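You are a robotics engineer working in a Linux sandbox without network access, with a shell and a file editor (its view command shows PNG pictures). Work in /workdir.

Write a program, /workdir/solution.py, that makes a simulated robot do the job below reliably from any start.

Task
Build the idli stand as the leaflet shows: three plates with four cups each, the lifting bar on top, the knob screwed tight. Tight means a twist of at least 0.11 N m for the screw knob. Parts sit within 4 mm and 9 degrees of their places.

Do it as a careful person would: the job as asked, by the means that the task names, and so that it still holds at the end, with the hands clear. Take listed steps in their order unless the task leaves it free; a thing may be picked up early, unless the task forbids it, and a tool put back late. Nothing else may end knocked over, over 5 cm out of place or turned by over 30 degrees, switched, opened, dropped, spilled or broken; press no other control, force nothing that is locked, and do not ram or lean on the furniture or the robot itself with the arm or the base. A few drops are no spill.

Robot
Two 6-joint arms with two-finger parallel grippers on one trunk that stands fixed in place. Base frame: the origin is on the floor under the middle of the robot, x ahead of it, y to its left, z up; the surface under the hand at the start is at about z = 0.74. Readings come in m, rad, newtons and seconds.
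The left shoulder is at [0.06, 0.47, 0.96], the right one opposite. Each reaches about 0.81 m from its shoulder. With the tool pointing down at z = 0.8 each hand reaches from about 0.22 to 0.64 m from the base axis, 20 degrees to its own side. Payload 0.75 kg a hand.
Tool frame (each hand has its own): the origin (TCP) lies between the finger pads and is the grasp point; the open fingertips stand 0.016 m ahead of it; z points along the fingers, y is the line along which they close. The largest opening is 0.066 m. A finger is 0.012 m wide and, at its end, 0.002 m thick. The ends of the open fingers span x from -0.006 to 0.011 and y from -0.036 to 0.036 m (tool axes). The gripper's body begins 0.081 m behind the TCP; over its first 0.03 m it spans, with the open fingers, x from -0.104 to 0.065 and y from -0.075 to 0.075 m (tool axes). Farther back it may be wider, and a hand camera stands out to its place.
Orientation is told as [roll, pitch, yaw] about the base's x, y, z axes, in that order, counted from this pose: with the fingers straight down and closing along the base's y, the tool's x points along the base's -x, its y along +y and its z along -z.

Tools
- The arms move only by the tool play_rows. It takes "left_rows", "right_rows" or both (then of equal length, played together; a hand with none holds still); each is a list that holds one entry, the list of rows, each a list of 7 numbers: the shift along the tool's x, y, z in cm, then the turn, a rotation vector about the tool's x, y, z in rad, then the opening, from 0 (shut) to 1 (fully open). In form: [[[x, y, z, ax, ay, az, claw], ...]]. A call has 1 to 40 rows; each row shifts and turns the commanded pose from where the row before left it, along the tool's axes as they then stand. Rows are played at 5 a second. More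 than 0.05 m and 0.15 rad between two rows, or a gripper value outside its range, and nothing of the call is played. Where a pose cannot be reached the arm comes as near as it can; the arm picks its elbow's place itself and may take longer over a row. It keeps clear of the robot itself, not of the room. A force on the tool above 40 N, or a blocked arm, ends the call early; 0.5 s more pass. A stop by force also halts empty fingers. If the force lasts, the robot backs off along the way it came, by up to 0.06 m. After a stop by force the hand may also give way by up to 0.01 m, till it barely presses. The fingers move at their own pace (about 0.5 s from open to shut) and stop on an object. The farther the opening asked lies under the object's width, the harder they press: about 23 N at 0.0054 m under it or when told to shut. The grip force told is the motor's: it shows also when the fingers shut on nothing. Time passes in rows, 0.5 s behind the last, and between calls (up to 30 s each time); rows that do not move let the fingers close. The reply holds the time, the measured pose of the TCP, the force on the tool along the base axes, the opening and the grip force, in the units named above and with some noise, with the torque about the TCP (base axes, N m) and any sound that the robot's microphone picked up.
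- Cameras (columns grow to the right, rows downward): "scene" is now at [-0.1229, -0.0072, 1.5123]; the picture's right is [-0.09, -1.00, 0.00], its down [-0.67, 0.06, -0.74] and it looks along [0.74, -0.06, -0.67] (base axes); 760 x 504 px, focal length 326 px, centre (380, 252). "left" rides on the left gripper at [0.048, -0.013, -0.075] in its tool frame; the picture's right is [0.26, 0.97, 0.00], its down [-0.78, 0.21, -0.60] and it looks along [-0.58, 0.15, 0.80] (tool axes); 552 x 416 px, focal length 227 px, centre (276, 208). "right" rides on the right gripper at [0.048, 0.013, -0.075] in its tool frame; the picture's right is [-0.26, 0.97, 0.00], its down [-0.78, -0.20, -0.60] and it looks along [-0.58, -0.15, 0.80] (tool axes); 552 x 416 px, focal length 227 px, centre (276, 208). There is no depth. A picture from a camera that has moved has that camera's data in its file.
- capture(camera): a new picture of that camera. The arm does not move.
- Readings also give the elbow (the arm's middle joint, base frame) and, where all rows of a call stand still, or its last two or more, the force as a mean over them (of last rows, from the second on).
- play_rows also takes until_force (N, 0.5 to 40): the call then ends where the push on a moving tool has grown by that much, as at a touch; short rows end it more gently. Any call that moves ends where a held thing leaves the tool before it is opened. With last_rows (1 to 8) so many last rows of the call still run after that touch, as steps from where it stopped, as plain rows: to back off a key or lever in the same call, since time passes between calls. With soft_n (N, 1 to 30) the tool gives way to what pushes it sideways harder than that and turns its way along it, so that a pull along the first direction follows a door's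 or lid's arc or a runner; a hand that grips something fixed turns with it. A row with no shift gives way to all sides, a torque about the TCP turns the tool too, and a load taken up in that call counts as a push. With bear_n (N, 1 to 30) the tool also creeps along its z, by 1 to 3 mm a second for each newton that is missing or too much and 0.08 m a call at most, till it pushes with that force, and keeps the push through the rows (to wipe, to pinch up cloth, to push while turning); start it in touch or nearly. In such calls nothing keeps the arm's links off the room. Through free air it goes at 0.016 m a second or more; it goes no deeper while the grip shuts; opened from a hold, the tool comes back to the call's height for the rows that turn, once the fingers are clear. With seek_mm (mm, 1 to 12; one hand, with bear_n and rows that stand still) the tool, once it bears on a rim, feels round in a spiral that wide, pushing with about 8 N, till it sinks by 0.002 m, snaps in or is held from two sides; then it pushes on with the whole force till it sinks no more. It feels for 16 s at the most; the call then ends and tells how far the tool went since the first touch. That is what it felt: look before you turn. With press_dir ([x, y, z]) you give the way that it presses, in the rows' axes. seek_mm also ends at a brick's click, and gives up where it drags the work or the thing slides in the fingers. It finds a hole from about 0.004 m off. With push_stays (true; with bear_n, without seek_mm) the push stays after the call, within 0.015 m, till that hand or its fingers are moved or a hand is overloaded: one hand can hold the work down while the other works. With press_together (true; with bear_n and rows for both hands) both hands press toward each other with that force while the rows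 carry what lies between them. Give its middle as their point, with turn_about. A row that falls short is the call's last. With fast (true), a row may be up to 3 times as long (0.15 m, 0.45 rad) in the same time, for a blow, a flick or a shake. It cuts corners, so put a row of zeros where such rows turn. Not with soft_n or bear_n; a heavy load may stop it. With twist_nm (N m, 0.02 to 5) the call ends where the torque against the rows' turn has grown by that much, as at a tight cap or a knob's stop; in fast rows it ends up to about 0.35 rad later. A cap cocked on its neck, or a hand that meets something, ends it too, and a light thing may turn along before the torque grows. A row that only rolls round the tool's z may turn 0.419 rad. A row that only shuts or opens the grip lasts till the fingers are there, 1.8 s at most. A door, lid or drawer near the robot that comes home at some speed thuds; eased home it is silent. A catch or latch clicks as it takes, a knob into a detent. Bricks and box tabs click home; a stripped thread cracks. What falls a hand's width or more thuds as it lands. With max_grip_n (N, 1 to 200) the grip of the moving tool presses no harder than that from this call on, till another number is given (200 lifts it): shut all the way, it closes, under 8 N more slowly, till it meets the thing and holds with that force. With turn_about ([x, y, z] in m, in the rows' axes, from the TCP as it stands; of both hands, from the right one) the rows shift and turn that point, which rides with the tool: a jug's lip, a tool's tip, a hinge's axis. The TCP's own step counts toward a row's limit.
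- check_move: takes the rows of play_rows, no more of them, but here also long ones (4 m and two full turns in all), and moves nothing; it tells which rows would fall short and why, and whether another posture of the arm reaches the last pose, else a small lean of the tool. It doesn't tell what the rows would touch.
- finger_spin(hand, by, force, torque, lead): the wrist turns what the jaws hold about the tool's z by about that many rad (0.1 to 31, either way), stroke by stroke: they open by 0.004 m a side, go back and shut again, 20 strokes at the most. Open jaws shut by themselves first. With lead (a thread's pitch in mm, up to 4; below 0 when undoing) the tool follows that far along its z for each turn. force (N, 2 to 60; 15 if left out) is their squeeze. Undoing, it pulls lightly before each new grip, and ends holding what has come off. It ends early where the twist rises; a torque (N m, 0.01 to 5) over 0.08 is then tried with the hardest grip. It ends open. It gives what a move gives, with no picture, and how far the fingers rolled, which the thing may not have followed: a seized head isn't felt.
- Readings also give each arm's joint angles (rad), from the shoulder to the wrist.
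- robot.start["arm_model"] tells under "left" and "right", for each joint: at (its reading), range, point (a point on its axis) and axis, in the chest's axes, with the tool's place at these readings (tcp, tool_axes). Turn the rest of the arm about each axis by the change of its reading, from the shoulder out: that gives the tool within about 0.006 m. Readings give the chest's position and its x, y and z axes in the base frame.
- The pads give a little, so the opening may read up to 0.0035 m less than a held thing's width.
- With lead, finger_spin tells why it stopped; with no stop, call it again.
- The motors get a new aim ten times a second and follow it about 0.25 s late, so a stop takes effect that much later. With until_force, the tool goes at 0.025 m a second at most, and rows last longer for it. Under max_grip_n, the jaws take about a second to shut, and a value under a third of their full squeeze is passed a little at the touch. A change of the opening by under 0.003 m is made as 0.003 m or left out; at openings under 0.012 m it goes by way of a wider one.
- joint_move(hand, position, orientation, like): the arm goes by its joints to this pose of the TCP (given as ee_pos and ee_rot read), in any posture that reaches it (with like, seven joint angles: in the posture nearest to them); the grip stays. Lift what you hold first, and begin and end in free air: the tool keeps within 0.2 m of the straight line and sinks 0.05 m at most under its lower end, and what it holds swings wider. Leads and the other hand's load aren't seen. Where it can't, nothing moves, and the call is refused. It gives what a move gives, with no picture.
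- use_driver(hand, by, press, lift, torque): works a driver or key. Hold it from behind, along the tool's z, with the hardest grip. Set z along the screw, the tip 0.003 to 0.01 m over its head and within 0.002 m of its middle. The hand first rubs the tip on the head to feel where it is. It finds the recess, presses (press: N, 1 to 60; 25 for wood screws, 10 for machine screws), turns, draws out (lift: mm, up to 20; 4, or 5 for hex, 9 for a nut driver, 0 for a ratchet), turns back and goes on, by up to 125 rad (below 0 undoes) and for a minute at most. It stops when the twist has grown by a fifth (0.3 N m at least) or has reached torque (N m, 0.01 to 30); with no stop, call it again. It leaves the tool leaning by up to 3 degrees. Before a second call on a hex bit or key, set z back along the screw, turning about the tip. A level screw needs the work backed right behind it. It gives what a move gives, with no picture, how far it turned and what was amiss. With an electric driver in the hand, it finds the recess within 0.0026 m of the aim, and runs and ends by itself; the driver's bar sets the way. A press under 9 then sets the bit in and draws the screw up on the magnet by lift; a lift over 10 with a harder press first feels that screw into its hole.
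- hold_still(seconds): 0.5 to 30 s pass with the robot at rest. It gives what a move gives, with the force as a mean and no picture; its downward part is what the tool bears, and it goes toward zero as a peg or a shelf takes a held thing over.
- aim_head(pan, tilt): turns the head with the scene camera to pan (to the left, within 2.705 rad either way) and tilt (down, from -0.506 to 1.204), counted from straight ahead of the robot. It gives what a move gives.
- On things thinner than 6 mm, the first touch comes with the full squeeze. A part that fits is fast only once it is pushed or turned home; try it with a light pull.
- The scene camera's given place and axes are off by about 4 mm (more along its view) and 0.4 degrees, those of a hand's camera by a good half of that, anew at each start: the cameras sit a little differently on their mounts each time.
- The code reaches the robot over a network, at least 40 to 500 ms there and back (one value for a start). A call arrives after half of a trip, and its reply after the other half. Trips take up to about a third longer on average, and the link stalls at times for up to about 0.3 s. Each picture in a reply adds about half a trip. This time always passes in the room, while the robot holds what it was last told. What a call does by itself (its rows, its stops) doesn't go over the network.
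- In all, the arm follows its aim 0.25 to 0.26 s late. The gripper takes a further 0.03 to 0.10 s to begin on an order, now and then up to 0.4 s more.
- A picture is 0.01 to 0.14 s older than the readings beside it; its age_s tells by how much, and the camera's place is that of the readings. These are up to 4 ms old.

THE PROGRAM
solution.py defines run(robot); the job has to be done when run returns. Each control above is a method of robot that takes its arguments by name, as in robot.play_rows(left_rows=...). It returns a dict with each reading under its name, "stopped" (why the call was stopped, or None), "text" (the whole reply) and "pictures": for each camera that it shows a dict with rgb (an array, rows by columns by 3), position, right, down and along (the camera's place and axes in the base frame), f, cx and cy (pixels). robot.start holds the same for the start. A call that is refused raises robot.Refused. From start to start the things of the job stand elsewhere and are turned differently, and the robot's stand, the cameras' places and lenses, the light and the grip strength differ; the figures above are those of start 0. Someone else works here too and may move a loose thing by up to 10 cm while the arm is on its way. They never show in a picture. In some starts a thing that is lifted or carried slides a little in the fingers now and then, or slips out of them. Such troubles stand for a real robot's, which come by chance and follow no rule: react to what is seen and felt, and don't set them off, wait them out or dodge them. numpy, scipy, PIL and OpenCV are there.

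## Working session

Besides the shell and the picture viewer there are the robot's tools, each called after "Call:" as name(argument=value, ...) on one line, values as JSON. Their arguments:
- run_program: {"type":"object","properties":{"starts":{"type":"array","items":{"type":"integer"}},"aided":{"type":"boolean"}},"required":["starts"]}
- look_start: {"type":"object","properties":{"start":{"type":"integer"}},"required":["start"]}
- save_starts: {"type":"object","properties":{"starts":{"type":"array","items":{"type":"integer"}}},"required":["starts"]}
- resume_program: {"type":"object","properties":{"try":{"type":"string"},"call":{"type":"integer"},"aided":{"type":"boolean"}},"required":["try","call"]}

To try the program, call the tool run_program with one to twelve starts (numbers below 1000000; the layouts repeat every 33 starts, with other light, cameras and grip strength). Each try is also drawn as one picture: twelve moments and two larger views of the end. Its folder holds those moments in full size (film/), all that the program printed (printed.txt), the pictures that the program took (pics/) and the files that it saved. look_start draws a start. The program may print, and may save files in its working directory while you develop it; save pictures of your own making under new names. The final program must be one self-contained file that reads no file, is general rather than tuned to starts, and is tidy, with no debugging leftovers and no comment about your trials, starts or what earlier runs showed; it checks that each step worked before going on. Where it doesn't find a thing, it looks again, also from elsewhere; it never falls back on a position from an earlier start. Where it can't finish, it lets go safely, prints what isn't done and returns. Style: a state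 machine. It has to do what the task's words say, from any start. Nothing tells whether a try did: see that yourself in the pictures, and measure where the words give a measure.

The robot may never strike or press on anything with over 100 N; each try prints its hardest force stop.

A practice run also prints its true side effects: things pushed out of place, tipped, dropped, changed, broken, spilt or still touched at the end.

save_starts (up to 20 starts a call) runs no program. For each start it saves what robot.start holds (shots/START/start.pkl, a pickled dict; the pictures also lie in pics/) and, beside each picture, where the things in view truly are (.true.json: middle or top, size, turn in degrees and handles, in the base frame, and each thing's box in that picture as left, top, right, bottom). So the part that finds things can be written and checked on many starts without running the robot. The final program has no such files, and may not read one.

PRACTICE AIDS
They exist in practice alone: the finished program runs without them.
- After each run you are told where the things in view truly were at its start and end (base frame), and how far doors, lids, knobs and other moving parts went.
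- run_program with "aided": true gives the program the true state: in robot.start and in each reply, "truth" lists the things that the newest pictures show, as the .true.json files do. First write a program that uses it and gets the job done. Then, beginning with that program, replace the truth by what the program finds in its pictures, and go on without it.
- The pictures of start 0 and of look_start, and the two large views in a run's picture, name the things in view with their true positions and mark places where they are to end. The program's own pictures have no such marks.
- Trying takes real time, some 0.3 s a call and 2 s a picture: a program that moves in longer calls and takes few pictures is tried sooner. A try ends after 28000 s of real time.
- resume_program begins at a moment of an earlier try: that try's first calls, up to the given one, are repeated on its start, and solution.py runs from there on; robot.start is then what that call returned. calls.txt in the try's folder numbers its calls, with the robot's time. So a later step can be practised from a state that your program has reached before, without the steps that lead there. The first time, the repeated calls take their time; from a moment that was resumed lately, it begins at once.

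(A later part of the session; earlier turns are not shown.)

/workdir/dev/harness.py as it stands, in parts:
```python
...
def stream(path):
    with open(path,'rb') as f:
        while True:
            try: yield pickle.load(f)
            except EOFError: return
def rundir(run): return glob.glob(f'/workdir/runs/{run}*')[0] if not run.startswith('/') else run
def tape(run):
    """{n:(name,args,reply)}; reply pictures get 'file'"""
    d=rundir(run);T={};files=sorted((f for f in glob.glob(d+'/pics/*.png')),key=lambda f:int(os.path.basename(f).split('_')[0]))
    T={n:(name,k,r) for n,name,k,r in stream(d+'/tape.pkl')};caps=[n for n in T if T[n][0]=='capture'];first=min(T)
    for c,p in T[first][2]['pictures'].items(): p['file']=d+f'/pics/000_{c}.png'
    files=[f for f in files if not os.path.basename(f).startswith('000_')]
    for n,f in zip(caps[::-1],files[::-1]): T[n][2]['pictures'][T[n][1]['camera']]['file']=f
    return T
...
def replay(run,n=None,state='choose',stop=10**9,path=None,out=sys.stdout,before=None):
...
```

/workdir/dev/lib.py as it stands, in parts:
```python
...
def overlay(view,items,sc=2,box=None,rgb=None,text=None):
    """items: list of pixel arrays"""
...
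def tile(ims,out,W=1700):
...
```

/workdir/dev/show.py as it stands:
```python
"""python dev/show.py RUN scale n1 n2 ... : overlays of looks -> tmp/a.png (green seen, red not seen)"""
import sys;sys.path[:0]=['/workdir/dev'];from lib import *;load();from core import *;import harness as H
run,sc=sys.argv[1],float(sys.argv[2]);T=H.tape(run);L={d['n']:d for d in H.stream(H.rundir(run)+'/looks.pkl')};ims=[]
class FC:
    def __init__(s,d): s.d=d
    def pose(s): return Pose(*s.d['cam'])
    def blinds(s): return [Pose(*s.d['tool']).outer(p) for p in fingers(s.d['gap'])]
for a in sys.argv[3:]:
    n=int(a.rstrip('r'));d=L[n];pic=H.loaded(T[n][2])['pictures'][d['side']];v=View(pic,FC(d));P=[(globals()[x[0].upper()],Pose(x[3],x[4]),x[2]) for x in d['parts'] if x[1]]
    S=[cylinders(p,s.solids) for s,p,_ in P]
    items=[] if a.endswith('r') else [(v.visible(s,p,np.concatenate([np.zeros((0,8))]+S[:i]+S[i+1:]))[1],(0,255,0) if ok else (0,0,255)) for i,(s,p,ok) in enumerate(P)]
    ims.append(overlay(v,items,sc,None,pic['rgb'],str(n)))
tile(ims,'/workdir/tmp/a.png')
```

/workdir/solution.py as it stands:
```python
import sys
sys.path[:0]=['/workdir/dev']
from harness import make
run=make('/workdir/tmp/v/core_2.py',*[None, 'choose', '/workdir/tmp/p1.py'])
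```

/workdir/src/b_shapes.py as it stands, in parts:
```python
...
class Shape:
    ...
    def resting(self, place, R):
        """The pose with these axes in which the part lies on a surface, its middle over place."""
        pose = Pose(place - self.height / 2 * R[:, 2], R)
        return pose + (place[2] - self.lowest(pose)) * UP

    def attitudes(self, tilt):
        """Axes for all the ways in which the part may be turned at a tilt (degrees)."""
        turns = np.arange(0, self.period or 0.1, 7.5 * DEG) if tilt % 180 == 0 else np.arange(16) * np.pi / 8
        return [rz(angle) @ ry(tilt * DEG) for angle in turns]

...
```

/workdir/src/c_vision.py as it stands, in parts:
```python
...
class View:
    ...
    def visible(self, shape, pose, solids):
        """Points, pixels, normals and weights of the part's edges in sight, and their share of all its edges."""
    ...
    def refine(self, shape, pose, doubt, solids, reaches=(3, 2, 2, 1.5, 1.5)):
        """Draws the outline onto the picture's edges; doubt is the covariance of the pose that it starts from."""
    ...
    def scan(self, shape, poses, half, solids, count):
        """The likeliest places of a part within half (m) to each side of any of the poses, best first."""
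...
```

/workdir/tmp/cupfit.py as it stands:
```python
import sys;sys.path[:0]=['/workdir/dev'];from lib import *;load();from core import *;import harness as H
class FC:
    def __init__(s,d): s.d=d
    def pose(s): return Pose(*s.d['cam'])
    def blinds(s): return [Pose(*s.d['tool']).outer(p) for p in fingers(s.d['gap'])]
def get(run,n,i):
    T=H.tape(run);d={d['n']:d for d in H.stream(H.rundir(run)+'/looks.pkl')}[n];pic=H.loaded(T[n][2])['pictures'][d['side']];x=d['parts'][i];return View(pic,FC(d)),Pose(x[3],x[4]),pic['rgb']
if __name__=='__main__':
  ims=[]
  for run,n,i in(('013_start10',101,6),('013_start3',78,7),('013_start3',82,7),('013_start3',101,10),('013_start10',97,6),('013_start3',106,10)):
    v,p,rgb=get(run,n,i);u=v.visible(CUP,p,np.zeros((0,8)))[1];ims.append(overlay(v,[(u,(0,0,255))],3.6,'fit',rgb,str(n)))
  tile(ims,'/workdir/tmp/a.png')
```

View /workdir/runs/014_start9/film.png

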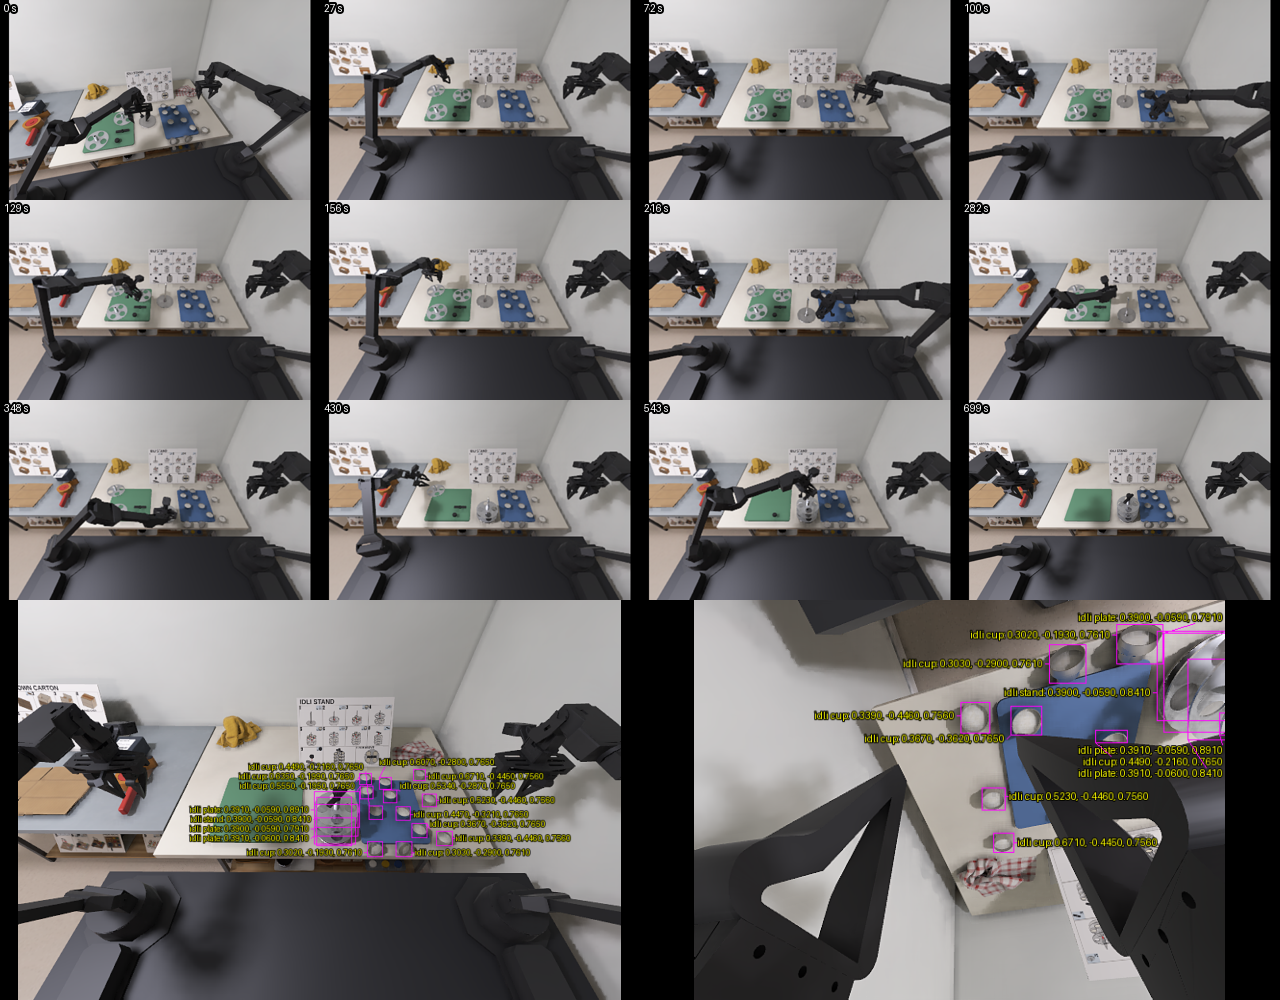

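```bash
cd /workdir && python - <<'EOF'
import sys;sys.path[:0]=['/workdir/dev']
import harness as H
T=H.tape('014_start9')
for n in (230,232,233,235,236):
    name,k,r=T[n];print(n,name,k if name!='play_rows' else '', {a:b for a,b in r.items() if a in('stopped','clock','right_ee_pos','right_ee_rot','right_finger_gap','right_joint angles','right_ft_force')})
print(T[233][2]['text'][:1500]); print([k for k in T[233][2]])
EOF
grep "move" runs/014_start9/log.txt | sed -n '1,400p' | awk '$1>=94 && $1<=103 || $1>=196 && $1<=232' | cut -c1-150; python dev/show.py 014_start9 1.0 217 222 225 231 234 237
```

```text
230 play_rows  {'stopped': None, 'clock': 613.6, 'right_ee_pos': [0.3872, -0.0576, 0.9583], 'right_ee_rot': [-0.059, 0.024, 0.946], 'right_ft_force': [0.5, 1.7, 0.2], 'right_finger_gap': 0.056, 'right_joint angles': [0.923, 0.661, 0.0, 0.918, -0.061, 1.587, -0.024]}
232 play_rows  {'stopped': None, 'clock': 615.6, 'right_ee_pos': [0.3875, -0.0572, 0.9591], 'right_ee_rot': [-0.061, 0.018, 0.94], 'right_ft_force': [5.0, 8.6, 0.6], 'right_finger_gap': 0.056, 'right_joint angles': [0.923, 0.656, 0.0, 0.923, -0.061, 1.58, -0.019]}
233 finger_spin {'hand': 'right', 'by': 15, 'force': 12, 'torque': 0.16, 'lead': 1} {'stopped': 'the grip shut on nothing', 'clock': 686.5, 'right_ee_pos': [0.3908, -0.0595, 0.9182], 'right_ee_rot': [0.009, -0.058, -0.843], 'right_ft_force': [1.3, 1.5, 1.5], 'right_finger_gap': 0.0223, 'right_joint angles': [0.915, 0.66, 0.0, 1.054, -0.058, 1.429, 1.765]}
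235 play_rows  {'stopped': None, 'clock': 689.4, 'right_ee_pos': [0.3909, -0.0597, 0.9182], 'right_ee_rot': [0.007, -0.059, -0.841], 'right_ft_force': [1.2, 1.0, -0.1], 'right_finger_gap': 0.0558, 'right_joint angles': [0.915, 0.66, 0.0, 1.054, -0.059, 1.431, 1.765]}
236 play_rows  {'stopped': None, 'clock': 691.5, 'right_ee_pos': [0.362, -0.0975, 0.9464], 'right_ee_rot': [0.038, -0.051, -0.841], 'right_ft_force': [7.1, 7.9, 0.5], 'right_finger_gap': 0.0563, 'right_joint angles': [0.913, 0.435, 0.0, 1.344, -0.058, 1.335, 1.765]}
clock: 686.5
left_ee_pos: [0.2662, 0.4464, 1.078]
left_ee_rot: [0.009, -0.012, -0.035]
left_ft_force: [0.6, 0.0, -0.6]
left_mean force: [0.24, -0.11, 0.07]
left_wrist_torque: [0.0, 0.0, 0.02]
left_finger_gap: 0.0475
left_grip_force: 0.0
left_joint angles: [0.124, -0.506, 0.0, 1.988, -0.01, 1.649, 0.087]
left_elbow: [-0.033, 0.4812, 1.251]
right_ee_pos: [0.3908, -0.0595, 0.9182]
right_ee_rot: [0.009, -0.058, -0.843]
right_ft_force: [1.3, 1.5, 1.5]
right_mean force: [1.29, 1.91, 1.87]
right_wrist_torque: [-0.11, 0.13, 0.0]
right_finger_gap: 0.0223
right_grip_force: 10.0
right_joint angles: [0.915, 0.66, 0.0, 1.054, -0.058, 1.429, 1.765]
right_elbow: [0.2011, -0.2871, 1.1611]
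chest position: [0.0, 0.0001, 0.9601]
chest axes: [[1.0, 0.0, 0.0], [0.0, 1.0, 0.0], [0.0, 0.0, 1.0]]
head pan, tilt: [0.0, 0.85]
fingers rolled: 2.653
strokes: 4
stopped: the grip shut on nothing
['stopped', 'text', 'clock', 'left_ee_pos', 'left_ee_rot', 'left_ft_force', 'left_mean force', 'left_wrist_torque', 'left_finger_gap', 'left_grip_force', 'left_joint angles', 'left_elbow', 'right_ee_pos', 'right_ee_rot', 'right_ft_force', 'right_mean force', 'right_wrist_torque', 'right_finger_gap', 'right_grip_force', 'right_joint angles', 'right_elbow', 'chest position', 'chest axes', 'head pan, tilt', 'fingers rolled', 'strokes', 'truth', 'pictures']
  95    298       move l 0.022 miss [ 0.3 -0.7  1.5] [ 0.2 -0.4 -0. ] F [ 1.  -1.3  0.7]
  97    300       move l 0.004 miss [-0.6  1.1 -2.6] [ 0.5  0.1 -0.2] F [-2.   6.8 -1.3]
  98    302       move l 0.004 miss [ 0.1  0.1 -1.9] [ 0.2  0.1 -0. ] F [-2.4  6.5 -2.7]
  99    303       move l 0.004 miss [ 0.5 -1.   2.7] [ 0.1 -0.1 -0. ] F [ 0.1 -1.2 -3.3]
 100    304       move l 0.004 miss [ 0.1 -0.5  0.3] [ 0.  -0.1 -0.2] F [ 1.3 -7.6 -1.9]
 101    306       move l 0.004 miss [ 0.6 -0.   1.2] [ 0.  -0.1  0.2] F [ 1.  -2.1  0.2]
 102    309       move l 0.004 miss [0.2 0.3 1.2] [-0.1 -0.2  0.3] F [-0.2 -0.6  0.4]
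 103    314       move l 0.007 miss [-0.7  0.   0.2] [0.1 0.1 0. ] F [-3.6  4.6  1.1]
 197    546       move l 0.004 miss [ 0.8 -0.2  1.7] [-0.1  0.2  0.2] F [ 3.3 -4.5  0.1]
 198    547       move l 0.004 miss [ 0.9 -0.5  1.5] [-0.1 -0.1  0. ] F [ 5.3 -7.7  0.4]
 199    548       move l 0.004 miss [-0.4  0.  -2.5] [ 0.1 -0.  -0.1] F [ 5.7 -8.7  0.9]
 200    550       move l 0.004 miss [-0.6  0.3  0.8] [-0.2 -0.  -0.1] F [ 0.3 -0.8 -2.3]
 201    551       move l 0.004 miss [0.6 0.6 0.3] [ 0.3 -0.1  0.2] F [-4.4  7.  -2.2]
 202    553       move l 0.004 miss [-0.1  0.   1. ] [-0.1  0.1 -0. ] F [-0.7 -0.2  2.6]
 203    556       move l 0.004 miss [-1.4 -0.3  7.3] [-0.3 -0.1 -0.2] F [-3.9  4.8 10.3]
 204    557       move l 0.007 miss [-1.3 -0.3  3.5] [-0.1  0.1 -0.1] F [-7.2  9.2  0.9]
 206    561       move l 0.008 miss [ 0.7  0.5 -0.2] [ 0.2 -0.1 -0.8] F [ 0.1  0.5 -2.4]
 208    564       move l 0.035 miss [-0.6 -0.4  0.9] [-0.3  0.1 -0.5] F [-2.9  8.3 -2.4]
 210    571       move l 0.035 miss [1.9 0.7 0.8] [-0.1 -0.4  0.1] F [ 0.2 -1.   2. ]
 212    575       move l 0.008 miss [ 0.9 -0.7 -0.4] [-0.2  0.1 -0.4] F [ 0.6 -0.9  1. ]
 214    579       move l 0.012 miss [2.5 0.3 1.7] [-0.1 -0.5 -0.3] F [ 0.   0.3 -2.5]
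 216    587       move l 0.022 miss [-0.6  0.2 -2.3] [0.  0.2 0.1] F [ 4.2 -9.   0.9]
 218    589       move l 0.008 miss [-0.3  0.1 -0.9] [ 0.1  0.2 -0. ] F [ 4.2 -8.6  0.7]
 219    591       move l 0.007 miss [ 0.6 -0.  -0.9] [-0.2  0.1 -0.3] F [ 0.9 -3.2  1.5]
 221    595       move l 0.008 miss [-0.4 -0.5  0.9] [ 0.  -0.1 -0.3] F [-0.2 -0.2 -2.3]
 223    600       move l 0.035 miss [-1.8 -1.9 -2.7] [ 0.   0.  -0.1] F [ 3.  -1.   1.2]
 224    604       move r 0.035 miss [ 2.   0.5 -0.6] [ 0.2 -0.  -0.2] F [-3.7 -5.7 -1.5]
 226    608       move r 0.006 miss [ 0.6 -1.   0.2] [-0.2 -0.2  0.2] F [-5.  -7.2 -3.1]
 227    609       move r 0.004 miss [ 0.3  1.4 -2.1] [-0.2 -0.  -0.3] F [-2.2 -3.9 -1. ]
 228    610       move r 0.004 miss [ 1.   0.9 -3. ] [ 0.   0.1 -0.3] F [4.6 6.5 1.2]
 229    612       move r 0.004 miss [-1.2 -2.  -1. ] [-0.6  0.6  0.2] F [ 2.3  3.  -1.6]
 230    614       move r 0.004 miss [-1.3 -0.1 -0.3] [-0.1  0.2  0.3] F [0.5 1.7 0.2]
 232    616       move r 0.004 miss [-0.5  0.1  0.6] [ 0.  -0.1 -0. ] F [5.  8.6 0.6]
```

View /workdir/tmp/a.png

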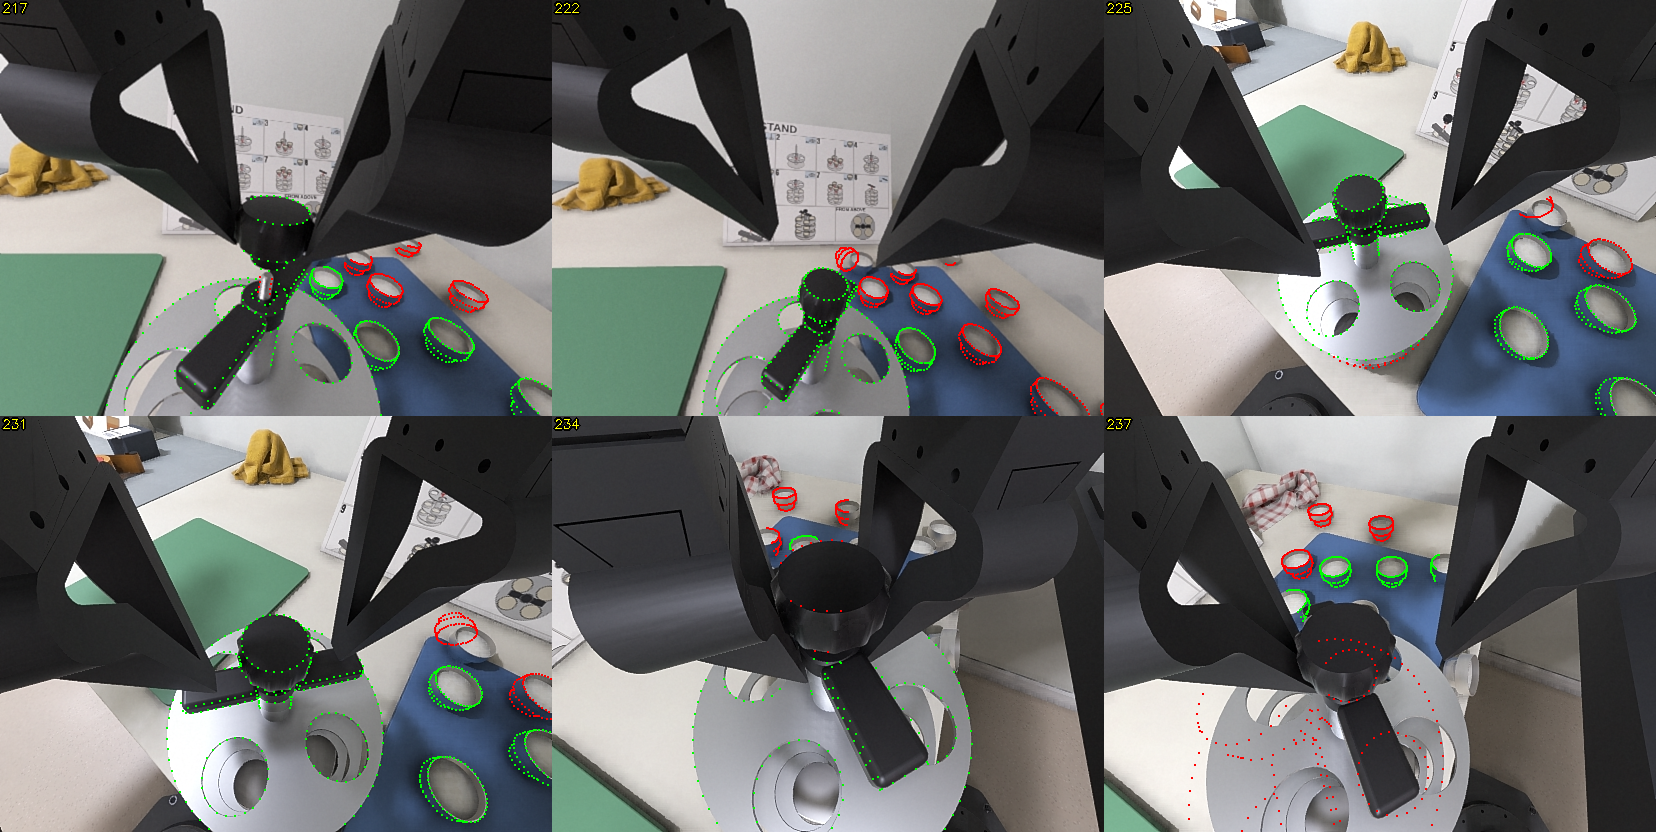

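```bash
cd /workdir
python dev/show.py 014_start4 1.0 7 13 15 && cp tmp/a.png tmp/b.png && python dev/show.py 014_start9 1.0 35 129 185 && python -c "
import cv2,numpy as np
cv2.imwrite('/workdir/tmp/a.png',np.vstack([cv2.imread('/workdir/tmp/b.png'),cv2.imread('/workdir/tmp/a.png')]))"
```

```text
(no output)
```

View /workdir/tmp/a.png

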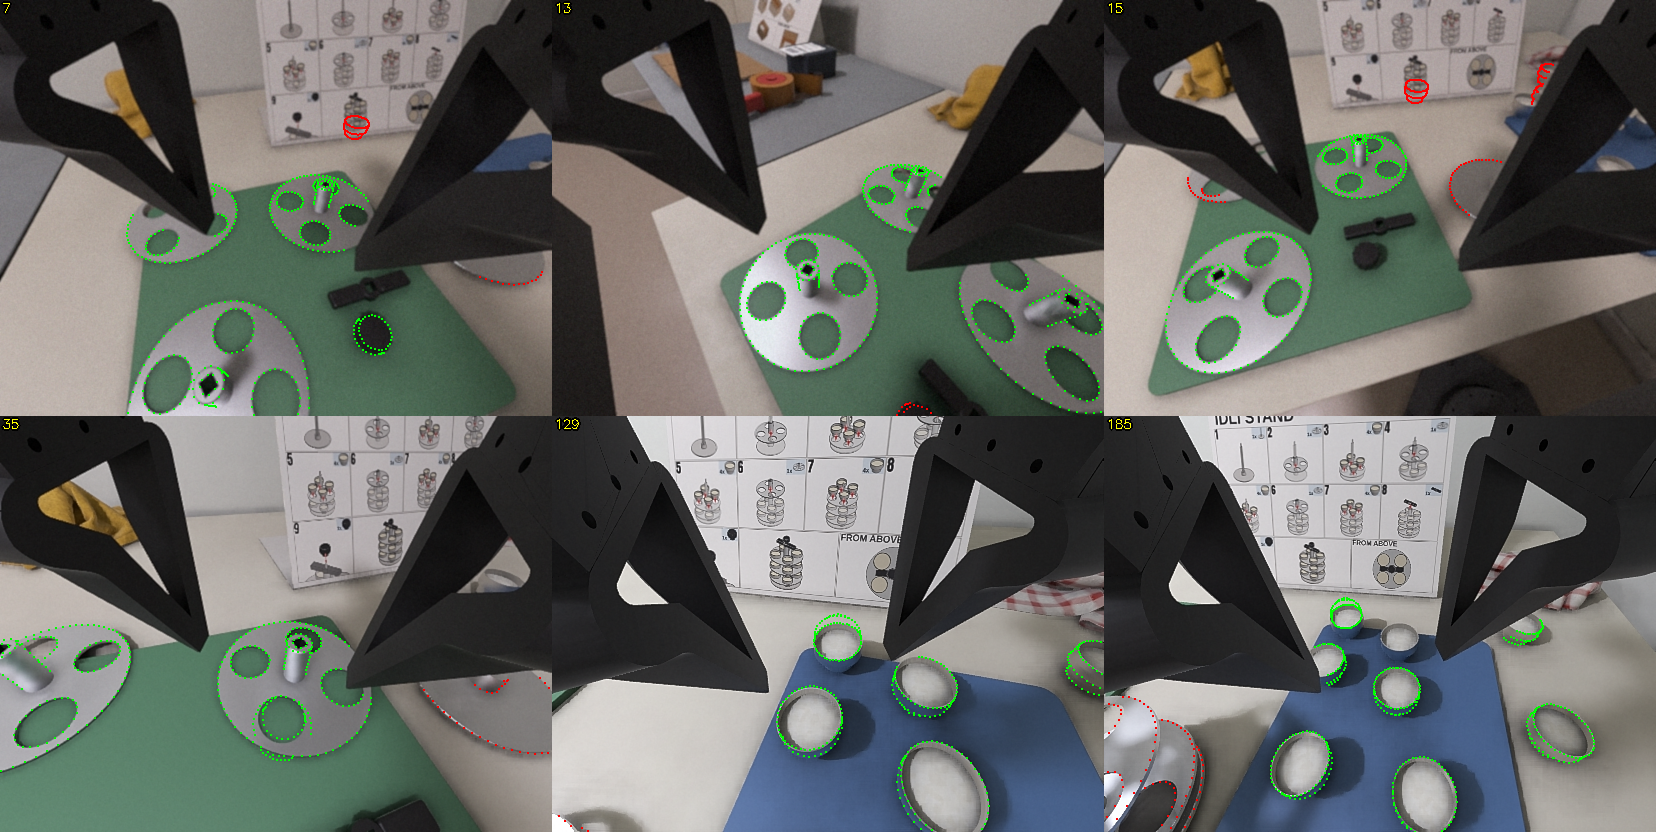

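```bash
cd /workdir && cat > tmp/dark.py <<'EOF'
from cupfit import *
import time
def roomat(run,n):
    C,job=H.replay(run,stop=5,out=open('/dev/null','w')) if 0 else (None,None)
ims=[];N=np.zeros((0,8))
for run,ns,c in(('014_start4',(7,15),(.36,.2)),('014_start9',(13,15,39),(.41,.17)),('013_start10',(13,15),(.35,.15)),('013_start3',(13,15),(.33,.2))):
  d=list(H.stream(H.rundir(run)+'/looks.pkl'))
  for n in ns:
    v,p,rgb=get(run,n,4);items=[]
    for sh in(BAR,KNOB):
        t=time.process_time();poses=[sh.resting(np.array([c[0]+dx,c[1]+dy,MAT]),R) for dx in(-.04,.04) for dy in(-.04,.04) for R in sh.attitudes(0)]
        F=sorted((v.refine(sh,p,LOOSE/4,N) for p in v.scan(sh,poses,.04,N,8)),key=lambda f:-f.evidence)
        print(run,n,sh.name,'noise %.1f'%v.noise,[(round(f.quality,2),round(f.share,2),np.round(f.pose.p[:2],3).tolist()) for f in F[:4]],'%.1f'%(time.process_time()-t))
        if F: items.append((v.visible(sh,F[0].pose,N)[1],(0,0,255)))
    if items: ims.append(overlay(v,items,3,'fit',255*(rgb/255.)**.6,run[4:]+' '+str(n)))
tile(ims,'/workdir/tmp/a.png')
EOF
cd tmp && python dark.py
```

```text
014_start4 7 bar noise 2.0 [(np.float64(0.36), np.float64(0.71), [0.388, 0.207]), (np.float64(0.21), np.float64(0.91), [0.389, 0.246]), (np.float64(0.19), np.float64(1.0), [0.391, 0.253]), (np.float64(0.16), np.float64(0.71), [0.39, 0.213])] 0.4
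014_start4 7 knob noise 2.0 [(np.float64(0.6), np.float64(1.0), [0.347, 0.232]), (np.float64(0.06), np.float64(1.0), [0.376, 0.245]), (np.float64(0.01), np.float64(1.0), [0.359, 0.231])] 0.0
014_start4 15 bar noise 2.0 [(np.float64(0.27), np.float64(1.0), [0.388, 0.206]), (np.float64(0.2), np.float64(1.0), [0.364, 0.201]), (np.float64(0.16), np.float64(1.0), [0.361, 0.202]), (np.float64(0.13), np.float64(1.0), [0.389, 0.206])] 0.4
014_start4 15 knob noise 2.0 [(np.float64(0.48), np.float64(1.0), [0.346, 0.232]), (np.float64(0.15), np.float64(1.0), [0.383, 0.237])] 0.0
014_start9 13 bar noise 1.0 [(np.float64(0.1), np.float64(0.77), [0.452, 0.188]), (np.float64(0.16), np.float64(0.28), [0.412, 0.185])] 0.2
014_start9 13 knob noise 1.0 [(np.float64(0.2), np.float64(0.77), [0.449, 0.185]), (np.float64(0.17), np.float64(0.64), [0.444, 0.183])] 0.0
014_start9 15 bar noise 1.0 [(np.float64(0.35), np.float64(1.0), [0.451, 0.151]), (np.float64(0.33), np.float64(1.0), [0.452, 0.151]), (np.float64(0.09), np.float64(0.82), [0.458, 0.208]), (np.float64(0.02), np.float64(1.0), [0.444, 0.152])] 0.4
014_start9 15 knob noise 1.0 [(np.float64(0.58), np.float64(1.0), [0.374, 0.181]), (np.float64(0.27), np.float64(1.0), [0.376, 0.172]), (np.float64(0.27), np.float64(1.0), [0.376, 0.172]), (np.float64(0.14), np.float64(1.0), [0.444, 0.123])] 0.0
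014_start9 39 bar noise 1.1 [(np.float64(0.63), np.float64(1.0), [0.45, 0.152]), (np.float64(0.35), np.float64(1.0), [0.45, 0.151]), (np.float64(0.42), np.float64(0.53), [0.45, 0.093]), (np.float64(0.17), np.float64(0.76), [0.452, 0.111])] 0.4
014_start9 39 knob noise 1.1 [(np.float64(0.27), np.float64(0.38), [0.377, 0.17]), (np.float64(0.12), np.float64(1.0), [0.447, 0.183]), (np.float64(0.05), np.float64(1.0), [0.451, 0.158]), (np.float64(0.05), np.float64(1.0), [0.437, 0.127])] 0.0
013_start10 13 bar noise 1.6 [(np.float64(0.09), np.float64(0.38), [0.413, 0.173])] 0.2
013_start10 13 knob noise 1.6 [(np.float64(0.04), np.float64(0.34), [0.428, 0.155])] 0.0
013_start10 15 bar noise 1.5 [(np.float64(0.35), np.float64(1.0), [0.315, 0.165]), (np.float64(0.27), np.float64(1.0), [0.315, 0.164]), (np.float64(0.26), np.float64(1.0), [0.316, 0.164]), (np.float64(0.1), np.float64(1.0), [0.314, 0.124])] 0.5
013_start10 15 knob noise 1.5 [(np.float64(0.66), np.float64(1.0), [0.435, 0.155]), (np.float64(0.27), np.float64(1.0), [0.43, 0.148])] 0.0
013_start3 13 bar noise 0.8 [(np.float64(0.73), np.float64(0.23), [0.389, 0.211]), (np.float64(0.7), np.float64(0.23), [0.388, 0.211]), (np.float64(0.7), np.float64(0.23), [0.389, 0.211]), (np.float64(0.19), np.float64(0.34), [0.402, 0.212])] 0.2
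013_start3 13 knob noise 0.8 [(np.float64(0.2), np.float64(0.77), [0.385, 0.249])] 0.0
013_start3 15 bar noise 0.8 [(np.float64(0.27), np.float64(1.0), [0.39, 0.211]), (np.float64(0.14), np.float64(1.0), [0.391, 0.211]), (np.float64(0.13), np.float64(0.89), [0.39, 0.27]), (np.float64(-0.03), np.float64(1.0), [0.386, 0.248])] 0.4
013_start3 15 knob noise 0.8 [(np.float64(0.54), np.float64(1.0), [0.318, 0.247]), (np.float64(0.28), np.float64(1.0), [0.319, 0.238]), (np.float64(0.12), np.float64(1.0), [0.385, 0.243]), (np.float64(-0.04), np.float64(1.0), [0.375, 0.179])] 0.0
```

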